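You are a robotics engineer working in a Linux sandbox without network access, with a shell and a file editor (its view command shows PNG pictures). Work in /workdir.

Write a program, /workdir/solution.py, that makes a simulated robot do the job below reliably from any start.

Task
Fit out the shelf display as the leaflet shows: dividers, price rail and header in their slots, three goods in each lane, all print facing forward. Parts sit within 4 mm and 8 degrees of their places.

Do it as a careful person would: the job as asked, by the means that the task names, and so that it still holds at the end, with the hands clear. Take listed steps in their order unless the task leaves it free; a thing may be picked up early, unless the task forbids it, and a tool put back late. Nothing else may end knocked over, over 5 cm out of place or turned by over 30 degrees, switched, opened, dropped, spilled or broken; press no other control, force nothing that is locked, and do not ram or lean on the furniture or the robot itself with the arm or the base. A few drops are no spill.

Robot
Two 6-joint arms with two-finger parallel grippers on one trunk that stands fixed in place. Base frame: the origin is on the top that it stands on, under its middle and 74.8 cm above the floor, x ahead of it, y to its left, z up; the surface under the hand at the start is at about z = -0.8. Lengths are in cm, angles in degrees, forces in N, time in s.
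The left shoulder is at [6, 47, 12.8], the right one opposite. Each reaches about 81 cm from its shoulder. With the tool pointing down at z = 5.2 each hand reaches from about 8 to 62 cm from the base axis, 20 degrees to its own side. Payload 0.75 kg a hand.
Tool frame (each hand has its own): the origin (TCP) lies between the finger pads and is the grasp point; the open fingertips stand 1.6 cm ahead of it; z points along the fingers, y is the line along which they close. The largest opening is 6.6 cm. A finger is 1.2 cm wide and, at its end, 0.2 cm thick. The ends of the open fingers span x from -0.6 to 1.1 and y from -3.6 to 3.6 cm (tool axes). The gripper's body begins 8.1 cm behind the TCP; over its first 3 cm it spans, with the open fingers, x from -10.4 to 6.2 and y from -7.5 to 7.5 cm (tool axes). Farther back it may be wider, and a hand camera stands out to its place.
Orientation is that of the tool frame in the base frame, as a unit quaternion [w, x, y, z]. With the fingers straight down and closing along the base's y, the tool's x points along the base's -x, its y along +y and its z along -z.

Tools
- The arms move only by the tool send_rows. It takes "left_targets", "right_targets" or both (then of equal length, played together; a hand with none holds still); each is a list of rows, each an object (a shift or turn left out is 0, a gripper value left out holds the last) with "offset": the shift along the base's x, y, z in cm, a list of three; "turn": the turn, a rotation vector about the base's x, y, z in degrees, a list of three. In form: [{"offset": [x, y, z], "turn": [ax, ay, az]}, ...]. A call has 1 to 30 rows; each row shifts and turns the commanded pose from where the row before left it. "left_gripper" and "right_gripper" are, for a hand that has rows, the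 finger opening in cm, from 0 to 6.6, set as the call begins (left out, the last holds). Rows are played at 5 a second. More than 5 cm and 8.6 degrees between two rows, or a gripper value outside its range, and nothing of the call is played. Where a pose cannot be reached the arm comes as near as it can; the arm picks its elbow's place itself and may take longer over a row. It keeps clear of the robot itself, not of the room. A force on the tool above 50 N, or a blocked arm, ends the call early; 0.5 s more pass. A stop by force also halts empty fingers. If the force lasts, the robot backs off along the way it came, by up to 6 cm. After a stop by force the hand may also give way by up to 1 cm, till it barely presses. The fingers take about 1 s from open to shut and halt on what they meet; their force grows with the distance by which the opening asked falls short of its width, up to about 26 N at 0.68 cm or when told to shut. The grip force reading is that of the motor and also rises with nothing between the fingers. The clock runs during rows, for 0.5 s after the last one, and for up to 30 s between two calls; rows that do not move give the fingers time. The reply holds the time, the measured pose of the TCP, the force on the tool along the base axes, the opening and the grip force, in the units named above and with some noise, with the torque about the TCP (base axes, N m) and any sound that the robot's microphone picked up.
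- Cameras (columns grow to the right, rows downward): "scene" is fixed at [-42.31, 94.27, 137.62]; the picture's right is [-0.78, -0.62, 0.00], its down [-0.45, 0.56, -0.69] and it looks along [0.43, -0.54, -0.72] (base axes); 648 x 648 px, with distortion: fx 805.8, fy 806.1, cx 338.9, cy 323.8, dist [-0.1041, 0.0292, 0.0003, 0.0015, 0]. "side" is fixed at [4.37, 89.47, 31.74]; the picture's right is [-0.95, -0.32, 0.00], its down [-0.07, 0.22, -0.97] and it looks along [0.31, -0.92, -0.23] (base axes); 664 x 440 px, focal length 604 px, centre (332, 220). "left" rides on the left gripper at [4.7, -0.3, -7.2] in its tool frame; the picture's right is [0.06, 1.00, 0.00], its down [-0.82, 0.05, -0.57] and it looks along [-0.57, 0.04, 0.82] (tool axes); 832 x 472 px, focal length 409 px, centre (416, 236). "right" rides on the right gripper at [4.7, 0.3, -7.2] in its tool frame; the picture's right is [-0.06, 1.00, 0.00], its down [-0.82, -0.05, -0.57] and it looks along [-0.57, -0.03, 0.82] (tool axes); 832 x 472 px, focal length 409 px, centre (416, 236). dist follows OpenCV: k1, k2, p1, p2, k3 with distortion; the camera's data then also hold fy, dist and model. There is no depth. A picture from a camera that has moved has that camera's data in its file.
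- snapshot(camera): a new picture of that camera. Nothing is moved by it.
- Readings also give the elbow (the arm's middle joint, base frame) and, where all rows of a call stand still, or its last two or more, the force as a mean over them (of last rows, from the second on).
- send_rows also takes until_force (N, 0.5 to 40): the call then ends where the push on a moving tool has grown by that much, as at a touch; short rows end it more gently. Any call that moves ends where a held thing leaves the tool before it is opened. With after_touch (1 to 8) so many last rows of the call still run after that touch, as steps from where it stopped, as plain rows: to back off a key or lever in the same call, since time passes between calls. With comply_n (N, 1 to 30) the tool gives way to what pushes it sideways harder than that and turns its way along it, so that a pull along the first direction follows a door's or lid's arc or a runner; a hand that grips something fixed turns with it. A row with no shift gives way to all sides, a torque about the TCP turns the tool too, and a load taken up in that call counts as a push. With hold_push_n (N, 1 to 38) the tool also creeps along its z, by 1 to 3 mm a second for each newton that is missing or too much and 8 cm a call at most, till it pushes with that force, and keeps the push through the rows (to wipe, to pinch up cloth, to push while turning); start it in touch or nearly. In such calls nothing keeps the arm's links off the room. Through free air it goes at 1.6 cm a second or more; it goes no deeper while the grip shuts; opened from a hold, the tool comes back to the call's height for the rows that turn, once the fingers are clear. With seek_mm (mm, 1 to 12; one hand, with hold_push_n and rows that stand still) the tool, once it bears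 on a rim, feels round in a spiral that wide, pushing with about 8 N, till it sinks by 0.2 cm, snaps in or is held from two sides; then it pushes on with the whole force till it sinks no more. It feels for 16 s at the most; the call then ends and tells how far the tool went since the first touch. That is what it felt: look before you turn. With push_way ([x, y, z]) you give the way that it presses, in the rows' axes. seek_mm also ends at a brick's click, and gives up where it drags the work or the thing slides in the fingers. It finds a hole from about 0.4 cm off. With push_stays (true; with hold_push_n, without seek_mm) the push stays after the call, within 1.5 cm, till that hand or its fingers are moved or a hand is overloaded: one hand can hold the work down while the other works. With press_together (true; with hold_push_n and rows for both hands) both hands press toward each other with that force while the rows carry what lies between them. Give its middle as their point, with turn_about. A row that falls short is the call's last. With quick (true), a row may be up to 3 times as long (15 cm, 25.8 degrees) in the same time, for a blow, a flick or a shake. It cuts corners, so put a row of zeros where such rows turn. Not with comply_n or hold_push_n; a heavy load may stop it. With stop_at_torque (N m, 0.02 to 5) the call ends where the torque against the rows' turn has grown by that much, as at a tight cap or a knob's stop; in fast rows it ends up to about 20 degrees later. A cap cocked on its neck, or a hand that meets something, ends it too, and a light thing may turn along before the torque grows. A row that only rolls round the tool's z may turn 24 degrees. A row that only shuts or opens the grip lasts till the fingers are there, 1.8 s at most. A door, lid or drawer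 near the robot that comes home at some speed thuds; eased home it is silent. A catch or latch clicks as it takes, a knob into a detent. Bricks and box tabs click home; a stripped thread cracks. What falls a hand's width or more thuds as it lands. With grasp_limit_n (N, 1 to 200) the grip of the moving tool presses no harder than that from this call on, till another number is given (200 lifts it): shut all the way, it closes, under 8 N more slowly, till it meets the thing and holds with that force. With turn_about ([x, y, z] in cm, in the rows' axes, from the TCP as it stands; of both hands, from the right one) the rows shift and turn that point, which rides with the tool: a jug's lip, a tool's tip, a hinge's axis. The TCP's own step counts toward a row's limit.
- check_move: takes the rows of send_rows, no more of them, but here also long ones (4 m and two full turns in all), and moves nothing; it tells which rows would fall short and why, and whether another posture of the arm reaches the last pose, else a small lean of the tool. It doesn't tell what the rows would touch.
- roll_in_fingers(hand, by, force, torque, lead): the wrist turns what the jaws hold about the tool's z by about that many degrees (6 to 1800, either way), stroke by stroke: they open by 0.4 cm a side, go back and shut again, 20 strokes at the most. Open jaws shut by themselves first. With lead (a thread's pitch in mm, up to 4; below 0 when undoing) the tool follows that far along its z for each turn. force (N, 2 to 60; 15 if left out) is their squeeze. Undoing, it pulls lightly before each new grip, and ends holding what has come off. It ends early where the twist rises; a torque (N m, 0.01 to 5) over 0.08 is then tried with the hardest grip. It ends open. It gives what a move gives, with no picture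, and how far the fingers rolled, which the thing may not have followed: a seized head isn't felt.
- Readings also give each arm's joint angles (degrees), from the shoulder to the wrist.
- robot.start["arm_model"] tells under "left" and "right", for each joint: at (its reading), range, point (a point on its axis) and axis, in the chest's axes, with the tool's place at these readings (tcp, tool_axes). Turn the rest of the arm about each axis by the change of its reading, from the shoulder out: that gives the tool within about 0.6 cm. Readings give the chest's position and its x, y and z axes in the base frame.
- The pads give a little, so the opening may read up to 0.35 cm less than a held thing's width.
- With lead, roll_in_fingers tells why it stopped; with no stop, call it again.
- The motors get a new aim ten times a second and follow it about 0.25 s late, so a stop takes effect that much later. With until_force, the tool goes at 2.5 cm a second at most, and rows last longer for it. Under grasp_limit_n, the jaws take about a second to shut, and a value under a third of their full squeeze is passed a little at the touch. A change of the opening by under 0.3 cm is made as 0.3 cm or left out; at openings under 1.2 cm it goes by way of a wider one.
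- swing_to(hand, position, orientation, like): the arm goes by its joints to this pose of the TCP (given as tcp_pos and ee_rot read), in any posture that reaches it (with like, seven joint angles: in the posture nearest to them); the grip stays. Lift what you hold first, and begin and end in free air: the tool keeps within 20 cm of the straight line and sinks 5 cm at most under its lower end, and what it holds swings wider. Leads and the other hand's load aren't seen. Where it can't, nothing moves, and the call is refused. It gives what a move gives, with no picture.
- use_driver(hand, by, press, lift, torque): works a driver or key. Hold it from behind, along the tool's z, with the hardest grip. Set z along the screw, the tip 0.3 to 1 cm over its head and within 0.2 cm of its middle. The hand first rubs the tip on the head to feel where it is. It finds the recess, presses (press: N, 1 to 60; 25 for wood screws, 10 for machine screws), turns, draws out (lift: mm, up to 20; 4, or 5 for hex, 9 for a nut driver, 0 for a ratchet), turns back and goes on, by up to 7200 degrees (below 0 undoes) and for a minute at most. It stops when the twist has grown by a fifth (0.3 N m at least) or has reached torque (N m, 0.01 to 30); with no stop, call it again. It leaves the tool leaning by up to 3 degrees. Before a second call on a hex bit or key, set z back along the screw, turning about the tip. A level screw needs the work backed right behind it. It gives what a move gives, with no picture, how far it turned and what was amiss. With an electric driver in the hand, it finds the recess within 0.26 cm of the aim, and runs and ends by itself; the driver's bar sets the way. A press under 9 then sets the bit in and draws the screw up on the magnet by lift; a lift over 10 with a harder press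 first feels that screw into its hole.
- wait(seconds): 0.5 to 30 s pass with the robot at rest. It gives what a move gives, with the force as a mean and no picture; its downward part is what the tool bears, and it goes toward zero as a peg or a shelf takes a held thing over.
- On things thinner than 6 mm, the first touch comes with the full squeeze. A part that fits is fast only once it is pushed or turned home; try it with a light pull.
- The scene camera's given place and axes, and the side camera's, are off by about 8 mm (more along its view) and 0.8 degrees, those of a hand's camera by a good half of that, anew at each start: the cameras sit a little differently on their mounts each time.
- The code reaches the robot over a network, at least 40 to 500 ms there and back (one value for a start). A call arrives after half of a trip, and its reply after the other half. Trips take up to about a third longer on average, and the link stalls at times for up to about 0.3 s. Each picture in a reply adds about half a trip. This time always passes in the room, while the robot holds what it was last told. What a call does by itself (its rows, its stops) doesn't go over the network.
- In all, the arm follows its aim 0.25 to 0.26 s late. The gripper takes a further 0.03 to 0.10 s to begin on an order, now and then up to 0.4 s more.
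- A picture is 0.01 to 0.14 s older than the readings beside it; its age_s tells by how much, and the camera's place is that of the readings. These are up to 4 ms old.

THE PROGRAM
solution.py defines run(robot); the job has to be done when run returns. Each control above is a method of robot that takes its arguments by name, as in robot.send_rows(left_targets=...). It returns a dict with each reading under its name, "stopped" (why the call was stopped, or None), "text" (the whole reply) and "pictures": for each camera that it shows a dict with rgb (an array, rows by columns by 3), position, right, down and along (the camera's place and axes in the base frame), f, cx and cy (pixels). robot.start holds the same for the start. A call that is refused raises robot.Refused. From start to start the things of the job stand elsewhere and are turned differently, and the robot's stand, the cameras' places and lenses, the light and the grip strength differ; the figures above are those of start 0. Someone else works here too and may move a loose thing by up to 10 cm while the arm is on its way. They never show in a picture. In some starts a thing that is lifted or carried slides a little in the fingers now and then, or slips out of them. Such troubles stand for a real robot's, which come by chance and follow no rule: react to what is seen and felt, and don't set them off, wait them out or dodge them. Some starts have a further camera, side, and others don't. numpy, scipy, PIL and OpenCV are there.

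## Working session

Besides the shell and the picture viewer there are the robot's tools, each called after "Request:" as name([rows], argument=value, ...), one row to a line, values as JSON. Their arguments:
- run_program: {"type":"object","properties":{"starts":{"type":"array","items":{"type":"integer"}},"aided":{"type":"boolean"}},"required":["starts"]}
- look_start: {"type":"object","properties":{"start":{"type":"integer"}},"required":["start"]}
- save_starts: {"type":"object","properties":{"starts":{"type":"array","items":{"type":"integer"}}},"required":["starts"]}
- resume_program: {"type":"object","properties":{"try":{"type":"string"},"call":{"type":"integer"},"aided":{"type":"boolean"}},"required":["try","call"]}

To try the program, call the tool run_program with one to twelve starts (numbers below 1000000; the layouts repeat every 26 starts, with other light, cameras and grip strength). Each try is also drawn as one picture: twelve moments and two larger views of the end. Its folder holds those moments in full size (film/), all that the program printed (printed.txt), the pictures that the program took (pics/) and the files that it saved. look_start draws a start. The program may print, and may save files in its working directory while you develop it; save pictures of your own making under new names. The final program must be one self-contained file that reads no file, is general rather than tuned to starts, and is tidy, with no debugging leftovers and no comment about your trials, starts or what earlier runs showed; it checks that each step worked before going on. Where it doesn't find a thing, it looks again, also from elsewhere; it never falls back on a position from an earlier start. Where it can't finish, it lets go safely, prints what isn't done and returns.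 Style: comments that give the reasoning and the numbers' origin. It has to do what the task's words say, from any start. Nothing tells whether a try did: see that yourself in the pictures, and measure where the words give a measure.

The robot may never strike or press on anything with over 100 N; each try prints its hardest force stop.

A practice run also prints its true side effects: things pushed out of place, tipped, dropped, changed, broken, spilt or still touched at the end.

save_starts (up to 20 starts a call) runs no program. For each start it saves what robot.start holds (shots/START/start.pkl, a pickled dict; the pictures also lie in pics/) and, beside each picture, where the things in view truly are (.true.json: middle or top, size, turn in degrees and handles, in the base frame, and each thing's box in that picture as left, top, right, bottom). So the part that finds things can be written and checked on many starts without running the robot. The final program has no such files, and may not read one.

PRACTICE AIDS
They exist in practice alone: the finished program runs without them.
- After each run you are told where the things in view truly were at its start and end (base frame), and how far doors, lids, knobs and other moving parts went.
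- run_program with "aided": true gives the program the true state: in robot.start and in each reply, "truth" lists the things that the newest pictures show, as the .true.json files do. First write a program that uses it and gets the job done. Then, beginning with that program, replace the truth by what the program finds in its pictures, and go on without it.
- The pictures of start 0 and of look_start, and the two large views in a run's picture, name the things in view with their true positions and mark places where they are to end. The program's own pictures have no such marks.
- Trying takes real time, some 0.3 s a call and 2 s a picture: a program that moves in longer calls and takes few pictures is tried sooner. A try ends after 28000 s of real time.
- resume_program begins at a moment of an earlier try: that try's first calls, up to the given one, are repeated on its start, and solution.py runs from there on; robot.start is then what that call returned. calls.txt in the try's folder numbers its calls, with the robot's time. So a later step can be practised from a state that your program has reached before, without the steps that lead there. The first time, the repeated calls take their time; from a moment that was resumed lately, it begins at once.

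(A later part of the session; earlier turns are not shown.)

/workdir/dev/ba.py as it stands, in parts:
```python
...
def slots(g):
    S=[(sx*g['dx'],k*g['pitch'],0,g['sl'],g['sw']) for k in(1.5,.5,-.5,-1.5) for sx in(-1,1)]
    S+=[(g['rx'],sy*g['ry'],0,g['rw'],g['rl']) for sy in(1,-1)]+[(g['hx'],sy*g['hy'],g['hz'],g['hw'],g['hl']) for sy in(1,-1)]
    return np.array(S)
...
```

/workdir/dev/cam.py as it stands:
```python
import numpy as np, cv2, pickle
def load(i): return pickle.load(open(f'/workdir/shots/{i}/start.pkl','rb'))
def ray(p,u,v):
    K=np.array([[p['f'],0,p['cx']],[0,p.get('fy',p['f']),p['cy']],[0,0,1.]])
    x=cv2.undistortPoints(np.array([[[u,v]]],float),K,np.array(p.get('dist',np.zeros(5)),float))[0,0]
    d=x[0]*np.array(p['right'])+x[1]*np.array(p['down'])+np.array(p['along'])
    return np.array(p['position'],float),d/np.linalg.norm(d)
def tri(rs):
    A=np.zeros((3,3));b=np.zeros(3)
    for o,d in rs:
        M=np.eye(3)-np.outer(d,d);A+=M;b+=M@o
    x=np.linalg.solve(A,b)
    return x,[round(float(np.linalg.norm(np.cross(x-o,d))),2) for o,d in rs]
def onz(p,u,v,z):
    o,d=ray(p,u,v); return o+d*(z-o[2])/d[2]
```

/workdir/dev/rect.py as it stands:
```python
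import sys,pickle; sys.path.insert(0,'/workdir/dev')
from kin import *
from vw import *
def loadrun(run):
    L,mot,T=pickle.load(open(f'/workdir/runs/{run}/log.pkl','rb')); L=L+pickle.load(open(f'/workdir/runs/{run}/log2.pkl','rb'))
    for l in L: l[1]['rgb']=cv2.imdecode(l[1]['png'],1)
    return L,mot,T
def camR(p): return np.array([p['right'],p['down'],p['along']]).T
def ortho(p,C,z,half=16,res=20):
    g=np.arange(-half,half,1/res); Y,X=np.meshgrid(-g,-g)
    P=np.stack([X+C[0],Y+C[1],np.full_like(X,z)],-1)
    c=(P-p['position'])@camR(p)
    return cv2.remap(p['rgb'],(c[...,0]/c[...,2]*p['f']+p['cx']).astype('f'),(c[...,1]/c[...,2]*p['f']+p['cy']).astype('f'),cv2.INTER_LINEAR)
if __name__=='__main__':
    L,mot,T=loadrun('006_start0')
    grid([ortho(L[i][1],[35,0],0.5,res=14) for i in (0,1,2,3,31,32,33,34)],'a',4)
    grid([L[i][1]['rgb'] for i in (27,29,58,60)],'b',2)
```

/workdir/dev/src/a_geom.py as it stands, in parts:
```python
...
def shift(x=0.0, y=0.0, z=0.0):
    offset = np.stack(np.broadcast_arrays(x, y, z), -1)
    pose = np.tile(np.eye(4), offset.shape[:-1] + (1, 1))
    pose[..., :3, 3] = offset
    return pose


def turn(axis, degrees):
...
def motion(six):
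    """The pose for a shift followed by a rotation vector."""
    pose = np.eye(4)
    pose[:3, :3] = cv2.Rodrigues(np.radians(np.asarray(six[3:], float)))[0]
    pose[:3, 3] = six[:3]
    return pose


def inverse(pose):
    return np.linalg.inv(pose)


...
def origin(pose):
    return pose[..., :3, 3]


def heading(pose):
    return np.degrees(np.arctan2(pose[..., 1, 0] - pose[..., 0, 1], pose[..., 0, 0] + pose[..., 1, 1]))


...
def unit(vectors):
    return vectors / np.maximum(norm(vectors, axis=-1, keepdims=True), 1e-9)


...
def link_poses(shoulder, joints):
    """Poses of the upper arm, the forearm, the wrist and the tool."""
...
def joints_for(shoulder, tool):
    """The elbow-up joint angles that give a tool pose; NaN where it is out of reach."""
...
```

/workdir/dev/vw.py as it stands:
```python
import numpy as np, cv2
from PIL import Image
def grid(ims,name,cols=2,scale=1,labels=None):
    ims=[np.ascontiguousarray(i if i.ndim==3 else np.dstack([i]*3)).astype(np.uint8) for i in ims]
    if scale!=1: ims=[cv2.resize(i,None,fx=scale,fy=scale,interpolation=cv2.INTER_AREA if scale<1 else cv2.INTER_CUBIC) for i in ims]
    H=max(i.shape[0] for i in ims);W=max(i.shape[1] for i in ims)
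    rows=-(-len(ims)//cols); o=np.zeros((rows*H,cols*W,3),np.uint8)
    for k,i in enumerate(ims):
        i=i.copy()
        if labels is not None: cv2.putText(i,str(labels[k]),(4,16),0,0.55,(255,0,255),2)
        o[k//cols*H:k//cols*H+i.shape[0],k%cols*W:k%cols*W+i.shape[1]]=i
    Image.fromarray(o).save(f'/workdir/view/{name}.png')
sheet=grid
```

```bash
cd /workdir/dev; cat > src/b_solid.py <<'E'


# ---------------------------------------------------------------------------
# Room for moving and seeing: whatever stands still is a set of rounded blocks,
# whatever moves is a set of balls.
# ---------------------------------------------------------------------------

FAR = 3.0  # clearances beyond this are not told apart


class Solid:
    """A block with the given half sizes whose upright edges are rounded by `radius`."""

    def __init__(self, pose, half, radius=0.0):
        self.centre, self.axes = origin(pose), pose[:3, :3]
        self.half, self.radius = np.asarray(half, float), radius
        self.extent = np.abs(self.axes) @ self.half

    @classmethod
    def spanning(cls, pose, xs, ys, zs, radius=0.0):
        low, high = np.array([xs, ys, zs], float).T
        return cls(pose @ shift(*(low + high) / 2), (high - low) / 2, radius)

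    def distance(self, points):
        over = np.abs((points - self.centre) @ self.axes) - self.half
        a, b, high = over[..., 0] + self.radius, over[..., 1] + self.radius, over[..., 2]
        flat = np.hypot(np.maximum(a, 0), np.maximum(b, 0)) + np.minimum(np.maximum(a, b), 0) - self.radius
        return np.hypot(np.maximum(flat, 0), np.maximum(high, 0)) + np.minimum(np.maximum(flat, high), 0)

    def hides(self, eye, points):
        """Whether the lines of sight from `eye` to `points` pass through the block."""
        start = (eye - self.centre) @ self.axes
        way = (points - eye) @ self.axes + 1e-9
        first, second = (-self.half - start) / way, (self.half - start) / way
        enter, leave = np.minimum(first, second).max(-1), np.maximum(first, second).min(-1)
        enter, leave = np.maximum(enter, 0), np.minimum(leave, 1)
        hidden = enter < leave
        if self.radius:
            middle = eye + (points - eye) * ((enter + leave) / 2)[..., None]
            hidden &= self.distance(middle) < 0.1
        return hidden


def room_among(solids, centres, radii):
    """The least gap between the solids and each of the sets of balls in `centres`."""
    points = centres.reshape(-1, 3)
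    radius = np.broadcast_to(radii, centres.shape[:-1]).ravel()
    columns, reach = points.T.copy(), radius + FAR
    gaps = np.full(len(points), FAR)
    for solid in solids:
        near = np.flatnonzero(np.abs(columns[Y] - solid.centre[Y]) < solid.extent[Y] + reach)
        for axis in (Z, X):
            near = near[np.abs(columns[axis, near] - solid.centre[axis]) < solid.extent[axis] + reach[near]]
        if len(near):
            gaps[near] = np.minimum(gaps[near], solid.distance(points[near]) - radius[near])
    return gaps.reshape(centres.shape[:-1]).min(-1)


def in_sight(solids, eye, points):
    free = np.ones(np.broadcast_shapes(np.shape(eye), np.shape(points))[:-1], bool)
    for solid in solids:
        free &= ~solid.hides(eye, points)
    return free
E
cat > src/d_view.py <<'E'


# ---------------------------------------------------------------------------
# Pictures. All measuring is done with the two hand cameras.
# ---------------------------------------------------------------------------

# Corners of a finger's outline as its own camera sees it, in tool axes with y counted from
# the pad: outer knee, outer tip, the two ends of the pad's front edge, inner knee.
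# They were triangulated from pictures at several openings.
FINGER_OUTLINE = np.array([[1.914, 2.497, -3.7], [0.851, 0.166, 1.6], [1.08, 0.0, 1.58],
                           [-0.131, -0.011, 1.561], [-2.007, 0.508, -3.7]])


class Lens:
    """A hand camera's pinhole model, and the part of its picture that the fingers leave free."""

    def __init__(self, picture):
        self.focal = np.array([picture["f"], picture.get("fy", picture["f"])])
        # The given centre counts from a pixel's corner, array indices from its middle.
        self.centre = np.array([picture["cx"], picture["cy"]]) - 0.5
        self.size = np.array(picture["rgb"].shape[1::-1])
        self.matrix = np.array([[self.focal[0], 0, self.centre[0]], [0, self.focal[1], self.centre[1]], [0, 0, 1]])
        self.balance = np.ones(3, np.float32)

    def project(self, camera, points):
        local = (points - origin(camera)[..., None, :]) @ camera[..., :3, :3]
        return local[..., :2] / np.maximum(local[..., 2:], 0.05) * self.focal + self.centre

    def free_area(self, mount, gap):
        free = np.zeros(self.size[::-1], np.uint8)
        free[3:-3, 3:-3] = 1
        blade = np.vstack([FINGER_OUTLINE, [[-2.3, 0.5, -5], [-2, 2.7, -5]]])
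        knee = np.array(list(itertools.product([-2.3, 2.6], [0.3, 2.7], [-4, -6])))
        for side, part in itertools.product((1, -1), (blade, knee)):
            corners = self.project(mount, (part + [0, gap / 2, 0]) * [1, side, 1])
            hull = cv2.convexHull(corners.round().astype(np.int32))
            cv2.fillConvexPoly(free, hull, 0)
            cv2.polylines(free, [hull], True, 0, 11)
        return free.astype(bool)

    def within(self, area, pixels):
        column, row = np.moveaxis(np.clip(pixels + 0.5, 0, self.size - 1).astype(int), -1, 0)
        return area[row, column]


class View:
    """One picture of a hand camera. Its pose follows the arm's calibration as that improves."""

    def __init__(self, arm, picture, gap, in_front=()):
        self.arm, self.lens, self.gap, self.in_front = arm, arm.lens, gap, list(in_front)
        self.rgb = np.ascontiguousarray(picture["rgb"])
        if "dist" in picture:
            self.rgb = cv2.undistort(self.rgb, self.lens.matrix, np.asarray(picture["dist"], float))
        self.read_joints = joints_for(arm.shoulder, picture_pose(picture) @ inverse(arm.given_mount))

    @property
    def pose(self):
        return self.arm.camera_at(self.read_joints, self.arm.errors)

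    def project(self, points):
        return self.lens.project(self.pose, points)

    def sees(self, points, solids=()):
        area = self.lens.free_area(self.arm.mount, self.gap)
        unhidden = in_sight([*solids, *self.in_front], origin(self.pose), points)
        return self.lens.within(area, self.project(points)) & unhidden

    def colours(self, pixels):
        flat = pixels.reshape(-1, 2)
        # cv2.remap wants a 2-D map with fewer than 2^15 columns.
        padded = np.resize(flat, (len(flat) // 1024 + 1, 1024, 2)).astype(np.float32)
        found = cv2.remap(self.rgb, padded, None, cv2.INTER_LINEAR, borderMode=cv2.BORDER_REPLICATE)
        return found.reshape(-1, 3)[:len(flat)].reshape(*pixels.shape[:-1], 3) * self.lens.balance

    def find_edges(self, camera, points, tangents, feature, reach, least):
        """Look across the projected edges, `reach` pixels each way, for where `feature` falls.

        Seen in the picture, the high side is on the right of the tangent. Gives which points
        found an edge of at least `least` a pixel, where it lies and its normal.
        """
        pixels = self.lens.project(camera, points)
        along = unit(self.lens.project(camera, points + 0.01 * tangents) - pixels)
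        normals = np.stack([along[:, 1], -along[:, 0]], -1)
        steps = np.arange(-reach - 1.5, reach + 1.6, 0.5)
        lines = pixels[:, None] + steps[:, None] * normals[:, None]
        strips = lines + np.array([-1, 0, 1])[:, None, None, None] * along[:, None]
        profile = feature(self.colours(strips).mean(0))
        fall = -2 * ndimage.gaussian_filter1d(profile, 1.2, axis=1, order=1, mode="nearest")
        # Of two like edges the nearer one is the likelier.
        best = (fall * (1 - 0.3 * (steps / reach) ** 2))[:, 3:-3].argmax(1) + 3
        before, peak, after = (fall[np.arange(len(best)), best + k] for k in (-1, 0, 1))
        between = 0.5 * (before - after) / np.minimum(before + after - 2 * peak, -1e-9)
        found = (peak > least) & (np.abs(between) < 1)
        return found, pixels + (steps[best] + 0.5 * between)[:, None] * normals, normals


def picture_pose(picture):
    pose = shift(*picture["position"])
    axes = np.array([picture["right"], picture["down"], picture["along"]]).T
    pose[:3, :3] = Rotation.from_matrix(axes).as_matrix()
    return pose


class Edges:
    """Model points together with where their edges were found in one view."""

    def __init__(self, view, points, found, pixels, normals):
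        self.view, self.share = view, found.mean() if len(found) else 0.0
        self.points, self.pixels, self.normals = points[found], pixels[found], normals[found]

    def misfit(self, camera, scale=1.0):
        """Distances in pixels, with `camera` given in the frame of the model points."""
        return ((self.view.lens.project(camera, self.points * scale) - self.pixels) * self.normals).sum(1)


def along_edge(start, end, count, inset=0.1):
    """Points along an edge, clear of its corners, each with the edge's direction."""
    start, end = np.asarray(start, float), np.asarray(end, float)
    share = np.linspace(inset, 1 - inset, count)[:, None]
    return np.hstack([start + share * (end - start), np.tile(unit(end - start), (count, 1))])


def darkness(rgb):
    return -rgb.mean(-1)
E
cat > src/e_calib.py <<'E'


# ---------------------------------------------------------------------------
# Calibration. The joint readings are off by degrees and the cameras' mounts by
# millimetres, while a slot leaves half a millimetre of play. The slots of the
# display's base make a target from which all of these errors are found, together
# with the base's own place and size.
# ---------------------------------------------------------------------------

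# The display's frame lies in the middle of the base's top, x to the back, y to the left.
# Sizes are those of the kit at scale 1, measured from rectified pictures; the whole kit
# is larger or smaller by one common factor, which the calibration finds.
LANE = 6.6
DIVIDER_LINES = (-1.5 * LANE, -0.5 * LANE, 0.5 * LANE, 1.5 * LANE)
RAIL_LINE, HEADER_LINE, BACK_BAR_HEIGHT = -8.096, 8.5, 2.0
BASE_HALF, BASE_THICKNESS = (9.4, 12.2), 1.6
# Each slot: its middle and its half sizes in x and y.
SLOTS = np.array([(x, y, 0, 1.048, 0.192) for y in DIVIDER_LINES for x in (-5, 5)]
                 + [(RAIL_LINE, y, 0, 0.204, 1.059) for y in (-LANE, LANE)]
                 + [(HEADER_LINE, y, BACK_BAR_HEIGHT, 0.177, 1.044) for y in (-LANE, LANE)])

# Likely sizes of an arm's errors: six joint offsets, the camera mount's shift and turn,
# and how far shoulder, elbow and wrist sag when held out level.
ERROR_SIZES = np.array([1.2, 0.7, 0.7, 4, 3, 4, 0.4, 0.4, 0.4, 0.5, 0.5, 0.5, 0.3, 0.3, 0.3])


def slot_edges():
    rows = []
    for x, y, z, a, b in SLOTS:
        corners = [(x + a, y + b, z), (x + a, y - b, z), (x - a, y - b, z), (x - a, y + b, z)]
        for start, end in zip(corners, corners[1:] + corners[:1]):
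            is_long = norm(np.subtract(end, start)) > 1
            rows.append(along_edge(start, end, 6) if is_long else along_edge(start, end, 2, 0.45))
    return np.hsplit(np.vstack(rows), 2)


def finger_edges(gap):
    rows = []
    for first, count, inset in ((0, 8, 0.15), (2, 5, 0.25), (3, 8, 0.1)):
        start, end = FINGER_OUTLINE[first:first + 2] + [0, gap / 2, 0]
        rows += [along_edge(end, start, count, inset), along_edge(start * [1, -1, 1], end * [1, -1, 1], count, inset)]
    return np.hsplit(np.vstack(rows), 2)


def fit_camera(view, camera, points, tangents, reaches, usable, spread):
    """Move `camera` until the model's dark shapes lie on those in the picture."""
    for reach in reaches:
        found, pixels, normals = view.find_edges(camera, points, tangents, darkness, reach, 4.0)
        seen = view.lens.within(usable, view.lens.project(camera, points))
        edges = Edges(view, points[seen], found[seen], pixels[seen], normals[seen])
        fit = least_squares(lambda six: np.r_[edges.misfit(camera @ motion(six)), six / spread],
                            np.zeros(6), loss="soft_l1", f_scale=reach / 6)
        camera = camera @ motion(fit.x)
    return camera, edges


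def slot_blobs(view):
    """Dark marks of a slot's size: their pixels, their places on the table, and which run along x."""
    grey = cv2.GaussianBlur(view.rgb.astype(np.float32).mean(2), (0, 0), 0.8)
    ground = cv2.morphologyEx(grey, cv2.MORPH_CLOSE, np.ones((15, 15)))
    dark = (grey < 0.75 * ground) & view.lens.free_area(view.arm.mount, view.gap)
    labels, _ = ndimage.label(dark, np.ones((3, 3)))
    camera, blobs = view.pose, []
    for number, box in enumerate(ndimage.find_objects(labels), 1):
        pixels = np.argwhere(labels[box] == number)[:, ::-1] + [box[1].start, box[0].start]
        if not 15 < len(pixels) < 900:
            continue
        rays = np.c_[(pixels - view.lens.centre) / view.lens.focal, np.ones(len(pixels))] @ camera[:3, :3].T
        spots = (origin(camera) - rays * (origin(camera)[Z] - 1.0) / rays[:, 2:])[:, :2]
        spread, axes = np.linalg.eigh(np.cov(spots.T))
        width, length = np.sqrt(12 * np.abs(spread))
        if 1.4 < length < 3.2 and 0.15 < width < 0.8:
            blobs.append((pixels.mean(0), complex(*spots.mean(0)), abs(axes[0, 1]) > 0.707))
    return [np.array(column) for column in zip(*blobs)]


def sight_base(view):
    """The camera's pose in the display's frame at scale 1 and the slots' edges, or None."""
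    blobs = slot_blobs(view)
    if not blobs:
        return None
    pixels, spots, lengthwise = blobs
    model = SLOTS[:10, 0] + 1j * SLOTS[:10, 1]
    alike = lengthwise[:, None] == (SLOTS[:10, 3] > 1)
    best, best_gaps = 5.5, None
    for (i, k), (j, m) in itertools.combinations(np.argwhere(alike), 2):
        if i == j or k == m:
            continue
        factor = (spots[i] - spots[j]) / (model[k] - model[m])
        if 0.75 < abs(factor) < 1.3 and abs(np.angle(factor)) < 0.7:
            gaps = np.abs(spots[:, None] - spots[i] - factor * (model - model[k])) + 9 * ~alike
            score = np.maximum(0, 1 - (gaps.min(0) / 1.2) ** 2).sum()
            if score > best:
                best, best_gaps = score, gaps
    if best_gaps is None:
        return None
    matched = np.flatnonzero(best_gaps.min(0) < 1.2)
    # Six divider slots alone would fit as well one lane over.
    if len(matched) < 7:
        return None
    _, rotation, offset = cv2.solvePnP(SLOTS[matched, :3], pixels[best_gaps.argmin(0)[matched]],
                                       view.lens.matrix, None)
    camera = inverse(motion(np.r_[offset.ravel(), np.degrees(rotation.ravel())]))
    usable = view.lens.free_area(view.arm.mount, view.gap)
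    camera, edges = fit_camera(view, camera, *slot_edges(), (4, 2.5, 2), usable, 10.0)
    if len(edges.points) < 70 or np.median(np.abs(edges.misfit(camera))) > 0.45:
        return None
    return camera, edges


def sight_fingers(view):
    """The camera's pose in the tool's frame, from the outline of its own fingers, and those edges."""
    usable = np.zeros(view.rgb.shape[:2], bool)
    usable[8:-8, 8:-8] = True
    spread = np.array([1, 1, 1, 0.1, 0.1, 0.1])
    return fit_camera(view, view.arm.mount, *finger_edges(view.gap), (45, 25, 12, 5, 2.5), usable, spread)


class Calibration:
    def __init__(self, arms):
        self.arms, self.slots, self.fingers = list(arms), [], []
        self.base = None  # x, y, z, heading and scale of the display

    def add(self, view):
        """Take in a view; tells whether it showed the base."""
        sighting = sight_base(view)
        if sighting is None:
            return False
        camera, edges = sighting
        self.slots.append(edges)
        if self.base is None:
            pose = view.pose @ inverse(camera)
            self.base = np.r_[origin(pose), heading(pose), 1.0]
        mount, edges = sight_fingers(view)
        if edges.share > 0.7 and np.median(np.abs(edges.misfit(mount))) < 0.6:
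            self.fingers.append(edges)
        return True

    def count(self, arm):
        return sum(edges.view.arm is arm for edges in self.slots)

    def misfit(self, values):
        errors = dict(zip(self.arms, values[5:].reshape(len(self.arms), -1)))
        to_display = inverse(shift(*values[:3]) @ turn(Z, values[3]))
        parts = []
        for edges in self.slots:
            arm = edges.view.arm
            parts.append(edges.misfit(to_display @ arm.camera_at(edges.view.read_joints, errors[arm]), values[4]))
        for edges in self.fingers:
            arm = edges.view.arm
            parts.append(0.3 * edges.misfit(arm.given_mount @ motion(errors[arm][6:12])))
        # Stray edges count for little; the factors weigh a pixel against the likely errors.
        pixels = np.arcsinh(np.concatenate(parts) / 0.4)
        return np.r_[pixels, np.ravel([e / ERROR_SIZES for e in errors.values()]), (values[4] - 1) / 0.08]

    def solve(self):
        start = np.r_[self.base, np.ravel([arm.errors for arm in self.arms])]
        values = least_squares(self.misfit, start, x_scale="jac", max_nfev=40).x
        self.base = values[:5]
        for arm, errors in zip(self.arms, values[5:].reshape(len(self.arms), -1)):
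            arm.errors = errors
        return shift(*values[:3]) @ turn(Z, values[3]), values[4]
E
cat > tcal.py <<'E'
import sys,pickle,time
from rect import loadrun
from vw import sheet
from cam import load
for f in('a_geom','b_solid','d_view','e_calib'): exec(open(f'/workdir/dev/src/{f}.py').read())
np.set_printoptions(suppress=True,precision=3,linewidth=170)
class A:
    def __init__(s,h,st):
        s.shoulder=np.array([6,47 if h=='left' else -47,12.8]); p=st['pictures'][h]; s.lens=Lens(p); s.errors=np.zeros(15)
        T=shift(*st[h+'_tcp_pos']); T[:3,:3]=Rotation.from_matrix(np.array(st['arm_model'][h]['tool_axes']).T).as_matrix()
        s.given_mount=inverse(T)@picture_pose(p)
    @property
    def mount(s): return s.given_mount@motion(s.errors[6:12])
    def camera_at(s,q,e):
        u,f,w,t=link_poses(s.shoulder,q)
        sag=np.array([0,e[12]*norm(origin(t)[:2]-s.shoulder[:2])/60,e[13]*f[:2,2]@u[:2,0]/norm(u[:2,0]),0,-e[14]*w[2,0],0])
        return link_poses(s.shoulder,q+e[:6]+sag)[3]@s.given_mount@motion(e[6:12])
cals=[]
for n in(0,5):
    L,_,_=loadrun(f'006_start{n}'); st=load(n)
    for sub in(range(0,5),range(5,10),range(10,18),range(0,29)):
        arms={h:A(h,st) for h in('left','right')}; c=Calibration(arms.values()); t=time.time()
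        for k,l in enumerate(L):
            if k%31 in sub: c.add(View(arms[l[0]],l[1],l[2][l[0]+'_finger_gap']))
        t1=time.time(); c.solve(); print(n,len(c.slots),len(c.fingers),c.base,round(t1-t,1),round(time.time()-t1,1))
        for a in arms.values(): print('    ',a.errors)
    cals.append(c)
    P=inverse(shift(*c.base[:3])@turn(Z,c.base[3]))
    print(np.array([np.median(np.abs(e.misfit(P@e.view.pose,c.base[4]))) for e in c.slots]).round(2))
    for e in c.fingers[:1]+c.fingers[-1:]: print(e.misfit(e.view.arm.mount).round(1))
E
python3 tcal.py
```

```text
0 8 8 [33.84   0.96   1.174  2.037  1.012] 0.5 1.0
     [-1.739  0.545 -0.389  4.843  1.394  4.59   0.01  -0.598  0.095  0.071 -0.025  0.311 -0.308 -0.009 -0.233]
     [-0.791 -0.386 -0.613  3.239  2.257 -1.009  0.464 -0.006  0.431 -0.312  0.447  0.465  0.313 -0.551  0.403]
0 10 10 [34.007  1.071  0.894  2.23   1.014] 0.5 1.4
     [-1.584  0.634  0.298  4.77   1.223  4.475  0.011 -0.629  0.106 -0.176 -0.016  0.324 -0.313 -0.425 -0.009]
     [-0.869 -0.239 -1.929  3.335  1.805 -1.495  0.514 -0.03   0.439 -0.506  0.129  0.429  0.288  1.108 -0.331]
0 14 14 [34.033  1.101  0.937  2.362  1.016] 0.8 2.0
     [-1.523  0.194 -1.003  4.698  1.332  4.441  0.006 -0.636  0.104 -0.238  0.     0.304  0.136  0.864 -0.386]
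     [-0.742 -0.236 -0.519  3.069  1.769 -1.422  0.496 -0.01   0.434 -0.337  0.243  0.438  0.208 -0.345  0.162]
0 51 51 [34.004  1.034  0.95   2.388  1.016] 3.1 6.1
     [-1.522  0.773 -0.453  4.699  1.459  4.383  0.027 -0.619  0.095 -0.113 -0.128  0.305 -0.437  0.047 -0.073]
     [-0.824 -0.283 -1.568  3.191  1.838 -1.611  0.518 -0.018  0.441 -0.4    0.116  0.442  0.155  0.796 -0.017]
[0.18 0.14 0.35 0.27 0.17 0.27 0.24 0.22 0.21 0.25 0.19 0.22 0.17 0.26 0.11 0.19 0.21 0.19 0.17 0.29 0.16 0.15 0.33 0.17 0.26 0.17 0.22 0.3  0.24 0.39 0.18 0.21 0.27
 0.44 0.22 0.31 0.19 0.16 0.38 0.16 0.23 0.3  0.35 0.17 0.23 0.37 0.17 0.23 0.22 0.23 0.26]
[ 0.4  0.3  0.3  0.1  0.1 -0.  -0.1  0.2  0.3 -0.5 -0.1 -0.1 -0.1 -0.1 -0.1 -0.   0.  -0.1 -0.   0.4  0.4  0.3  0.3  0.3  0.4  0.4  0.   0.1  0.1  0.1  0.1  0.   0.2
  0.1  0.2  0.2  0.   0.1 -0. ]
[-0.3 -0.2 -0.2 -0.   0.1  0.2  0.4  0.7  0.2  0.1  0.3  0.2  0.3  0.2  0.2  0.2 -0.2 -0.3 -0.3 -0.3  0.  -0.1 -0.1 -0.  -0.1  0.1 -0.6 -0.5 -0.5 -0.5 -0.5 -0.3 -0.2
 -0.1  0.   0.1  0.2  0.4  0.4  0.6  0.7  0.9]
5 9 9 [33.153 -2.397  1.396  1.319  1.076] 0.6 1.4
     [-1.815  0.995 -1.529  2.514 -1.991  4.77  -0.055 -0.18  -0.3   -0.215 -0.723 -0.149 -0.331  0.523  0.263]
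     [ 0.166  0.419 -0.795 -2.556  1.424 -2.28   0.123 -0.182  0.126 -0.323 -0.59  -0.144  0.116  0.475  0.33 ]
5 10 10 [33.302 -2.398  1.222  1.254  1.08 ] 0.5 1.1
     [-1.643  0.786 -0.224  2.413 -2.424  5.127 -0.087 -0.184 -0.284 -0.212 -0.551 -0.152 -0.337 -0.306  0.118]
     [-0.029  0.702 -0.427 -2.429  1.188 -2.565  0.163 -0.192  0.13  -0.391 -0.809 -0.124 -0.194  0.23  -0.118]
5 16 16 [33.122 -2.341  1.406  1.394  1.078] 1.0 2.2
     [-1.795  0.886 -0.497  2.37  -2.195  4.834 -0.076 -0.201 -0.291 -0.381 -0.612 -0.15  -0.629 -0.031  0.086]
     [ 0.175  0.663 -0.134 -2.434  1.383 -2.484  0.154 -0.194  0.129 -0.413 -0.763 -0.129 -0.288 -0.178  0.016]
5 54 54 [33.164 -2.373  1.374  1.257  1.078] 3.2 7.1
     [-1.779  0.771 -1.129  2.397 -2.19   4.996 -0.088 -0.195 -0.297 -0.34  -0.547 -0.149 -0.344  0.491  0.074]
     [ 0.128  0.605 -0.452 -2.442  1.363 -2.366  0.145 -0.197  0.136 -0.419 -0.703 -0.118 -0.181  0.172  0.01 ]
[0.35 0.26 0.16 0.24 0.29 0.18 0.17 0.23 0.32 0.22 0.21 0.18 0.18 0.48 0.21 0.17 0.15 0.21 0.21 0.46 0.38 0.21 0.19 0.15 0.15 0.17 0.15 0.12 0.14 0.19 0.23 0.15 0.23
 0.21 0.19 0.13 0.13 0.12 0.14 0.24 0.18 0.22 0.14 0.17 0.24 0.12 0.18 0.13 0.2  0.14 0.2  0.17 0.22 0.19]
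[ 0.5  0.3  0.3  0.4  0.   0.1 -0.1  0.   0.2 -0.2 -0.  -0.2 -0.3 -0.3 -0.2 -0.1 -0.2 -0.2 -0.2 -0.2  0.5  0.5  0.6  0.5  0.6  0.6  0.5  0.3  0.2  0.  -0.1 -0.2 -0.1
  0.5  0.3  0.3  0.3  0.1  0.1 -0.1 -0.1]
[ 0.1 -0.1 -0.1 -0.  -0.1 -0.2 -0.1 -0.3 -0.2 -0.   0.   0.3  0.2 -0.2  0.5  0.5  0.1 -0.1 -0.3  0.1 -0.1 -0.6 -0.7 -0.6 -0.6 -0.4  0.1 -2.5  0.1  0.  -0.2 -0.2 -0.1
 -0.4 -0.4 -0.2 -0.2 -0.2 -0.   0.3]
```

```bash
cd /workdir && ls && ls dev dev/src runs && cat dev/src/a_geom.py dev/src/b_solid.py
```

```text
dev
pics
runs
shots
solution.py
start0
view
dev:
__pycache__
avg.py
ba.py
base0.py
calfit.py
cam.py
errm.py
fing.py
grip.py
gripviews.pkl
kin.py
rect.py
room.py
servo.py
sheet.py
src
sv2.py
tcal.py
truths.py
vw.py

dev/src:
a_geom.py
b_solid.py
d_view.py
e_calib.py

runs:
002_start1
004_start0
005_start0
006_start0
006_start5
007_start0
008_start0
009_start0
import heapq
import itertools
from functools import cached_property

import cv2
import numpy as np
from scipy import ndimage
from scipy.optimize import least_squares
from scipy.spatial.transform import Rotation

# ---------------------------------------------------------------------------
# Poses are 4 x 4 matrices in cm, angles are in degrees. The helpers also take
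# stacks of them, so that thousands of candidates can be weighed at once.
# ---------------------------------------------------------------------------

X, Y, Z = 0, 1, 2
norm = np.linalg.norm


def shift(x=0.0, y=0.0, z=0.0):
    offset = np.stack(np.broadcast_arrays(x, y, z), -1)
    pose = np.tile(np.eye(4), offset.shape[:-1] + (1, 1))
    pose[..., :3, 3] = offset
    return pose


def turn(axis, degrees):
    angle = np.radians(degrees)
    pose = np.tile(np.eye(4), np.shape(angle) + (1, 1))
    i, j = (axis + 1) % 3, (axis + 2) % 3
    pose[..., i, i] = pose[..., j, j] = np.cos(angle)
    pose[..., j, i] = np.sin(angle)
    pose[..., i, j] = -np.sin(angle)
    return pose


def motion(six):
    """The pose for a shift followed by a rotation vector."""
    pose = np.eye(4)
    pose[:3, :3] = cv2.Rodrigues(np.radians(np.asarray(six[3:], float)))[0]
    pose[:3, 3] = six[:3]
    return pose


def inverse(pose):
    return np.linalg.inv(pose)


def place(pose, points):
    """Points given in the frame of `pose`, in the outer frame."""
    return np.asarray(points) @ np.swapaxes(pose[..., :3, :3], -1, -2) + pose[..., None, :3, 3]


def origin(pose):
    return pose[..., :3, 3]


def heading(pose):
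    return np.degrees(np.arctan2(pose[..., 1, 0] - pose[..., 0, 1], pose[..., 0, 0] + pose[..., 1, 1]))


def lean(pose):
    return np.degrees(np.arccos(np.clip(pose[..., 2, 2], -1, 1)))


def rotation_between(first, second):
    change = second[..., :3, :3] @ np.swapaxes(first[..., :3, :3], -1, -2)
    return Rotation.from_matrix(change).as_rotvec(degrees=True)


def wrap(degrees, period=360.0):
    return (degrees + period / 2) % period - period / 2


def unit(vectors):
    return vectors / np.maximum(norm(vectors, axis=-1, keepdims=True), 1e-9)


def grid(*axes):
    """Every combination of the given values, one flat array an axis."""
    return [a.ravel() for a in np.meshgrid(*axes, indexing="ij")]


def blend(first, second, count):
    """`count` poses along the straight way from `first` to `second`, both included."""
    share = np.linspace(0, 1, count)[:, None]
    poses = shift(*(origin(first) + share * (origin(second) - origin(first))).T)
    turned = Rotation.from_rotvec(share * rotation_between(first, second), degrees=True)
    poses[:, :3, :3] = turned.as_matrix() @ first[:3, :3]
    return poses


# Link lengths as they follow from the joint points in robot.start["arm_model"]. The upper
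# arm is L-shaped: 30 cm up, then 5.96 cm forward to the elbow.
UPPER_ARM, ELBOW_STEP, FOREARM, HAND = 30.0, 5.955, 30.0, 19.97
UPPER_SPAN = np.hypot(UPPER_ARM, ELBOW_STEP)


def link_poses(shoulder, joints):
    """Poses of the upper arm, the forearm, the wrist and the tool."""
    q = np.moveaxis(np.asarray(joints, float), -1, 0)
    upper = shift(*shoulder) @ turn(Z, q[0]) @ turn(Y, q[1])
    fore = upper @ shift(ELBOW_STEP, 0, UPPER_ARM) @ turn(Y, q[2])
    wrist = fore @ shift(z=FOREARM) @ turn(Z, q[3]) @ turn(Y, q[4])
    return upper, fore, wrist, wrist @ turn(Z, q[5]) @ shift(z=HAND)


def joints_for(shoulder, tool):
    """The elbow-up joint angles that give a tool pose; NaN where it is out of reach."""
    wrist = origin(tool) - HAND * tool[..., :3, 2] - shoulder
    span = norm(wrist, axis=-1)
    waist = np.degrees(np.arctan2(wrist[..., 1], wrist[..., 0]))
    slope = np.degrees(np.arccos(wrist[..., 2] / span))
    with np.errstate(invalid="ignore"):
        above = np.degrees(np.arccos((UPPER_SPAN**2 + span**2 - FOREARM**2) / (2 * UPPER_SPAN * span)))
        below = np.degrees(np.arccos((FOREARM**2 + span**2 - UPPER_SPAN**2) / (2 * FOREARM * span)))
    upper = slope - above - np.degrees(np.arctan2(ELBOW_STEP, UPPER_ARM))
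    rest = turn(Y, -slope - below) @ turn(Z, -waist) @ tool
    roll = np.degrees(np.arctan2(rest[..., 1, 2], rest[..., 0, 2]))
    spin = np.degrees(np.arctan2(rest[..., 2, 1], -rest[..., 2, 0]))
    return np.stack([waist, upper, slope + below - upper, roll, lean(rest), spin], -1)


# ---------------------------------------------------------------------------
# Room for moving and seeing: whatever stands still is a set of rounded blocks,
# whatever moves is a set of balls.
# ---------------------------------------------------------------------------

FAR = 3.0  # clearances beyond this are not told apart


class Solid:
    """A block with the given half sizes whose upright edges are rounded by `radius`."""

    def __init__(self, pose, half, radius=0.0):
        self.centre, self.axes = origin(pose), pose[:3, :3]
        self.half, self.radius = np.asarray(half, float), radius
        self.extent = np.abs(self.axes) @ self.half

    @classmethod
    def spanning(cls, pose, xs, ys, zs, radius=0.0):
        low, high = np.array([xs, ys, zs], float).T
        return cls(pose @ shift(*(low + high) / 2), (high - low) / 2, radius)

    def distance(self, points):
        over = np.abs((points - self.centre) @ self.axes) - self.half
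        a, b, high = over[..., 0] + self.radius, over[..., 1] + self.radius, over[..., 2]
        flat = np.hypot(np.maximum(a, 0), np.maximum(b, 0)) + np.minimum(np.maximum(a, b), 0) - self.radius
        return np.hypot(np.maximum(flat, 0), np.maximum(high, 0)) + np.minimum(np.maximum(flat, high), 0)

    def hides(self, eye, points):
        """Whether the lines of sight from `eye` to `points` pass through the block."""
        start = (eye - self.centre) @ self.axes
        way = (points - eye) @ self.axes + 1e-9
        first, second = (-self.half - start) / way, (self.half - start) / way
        enter, leave = np.minimum(first, second).max(-1), np.maximum(first, second).min(-1)
        enter, leave = np.maximum(enter, 0), np.minimum(leave, 1)
        hidden = enter < leave
        if self.radius:
            middle = eye + (points - eye) * ((enter + leave) / 2)[..., None]
            hidden &= self.distance(middle) < 0.1
        return hidden


def room_among(solids, centres, radii):
    """The least gap between the solids and each of the sets of balls in `centres`."""
    points = centres.reshape(-1, 3)
    radius = np.broadcast_to(radii, centres.shape[:-1]).ravel()
    columns, reach = points.T.copy(), radius + FAR
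    gaps = np.full(len(points), FAR)
    for solid in solids:
        near = np.flatnonzero(np.abs(columns[Y] - solid.centre[Y]) < solid.extent[Y] + reach)
        for axis in (Z, X):
            near = near[np.abs(columns[axis, near] - solid.centre[axis]) < solid.extent[axis] + reach[near]]
        if len(near):
            gaps[near] = np.minimum(gaps[near], solid.distance(points[near]) - radius[near])
    return gaps.reshape(centres.shape[:-1]).min(-1)


def in_sight(solids, eye, points):
    free = np.ones(np.broadcast_shapes(np.shape(eye), np.shape(points))[:-1], bool)
    for solid in solids:
        free &= ~solid.hides(eye, points)
    return free
```

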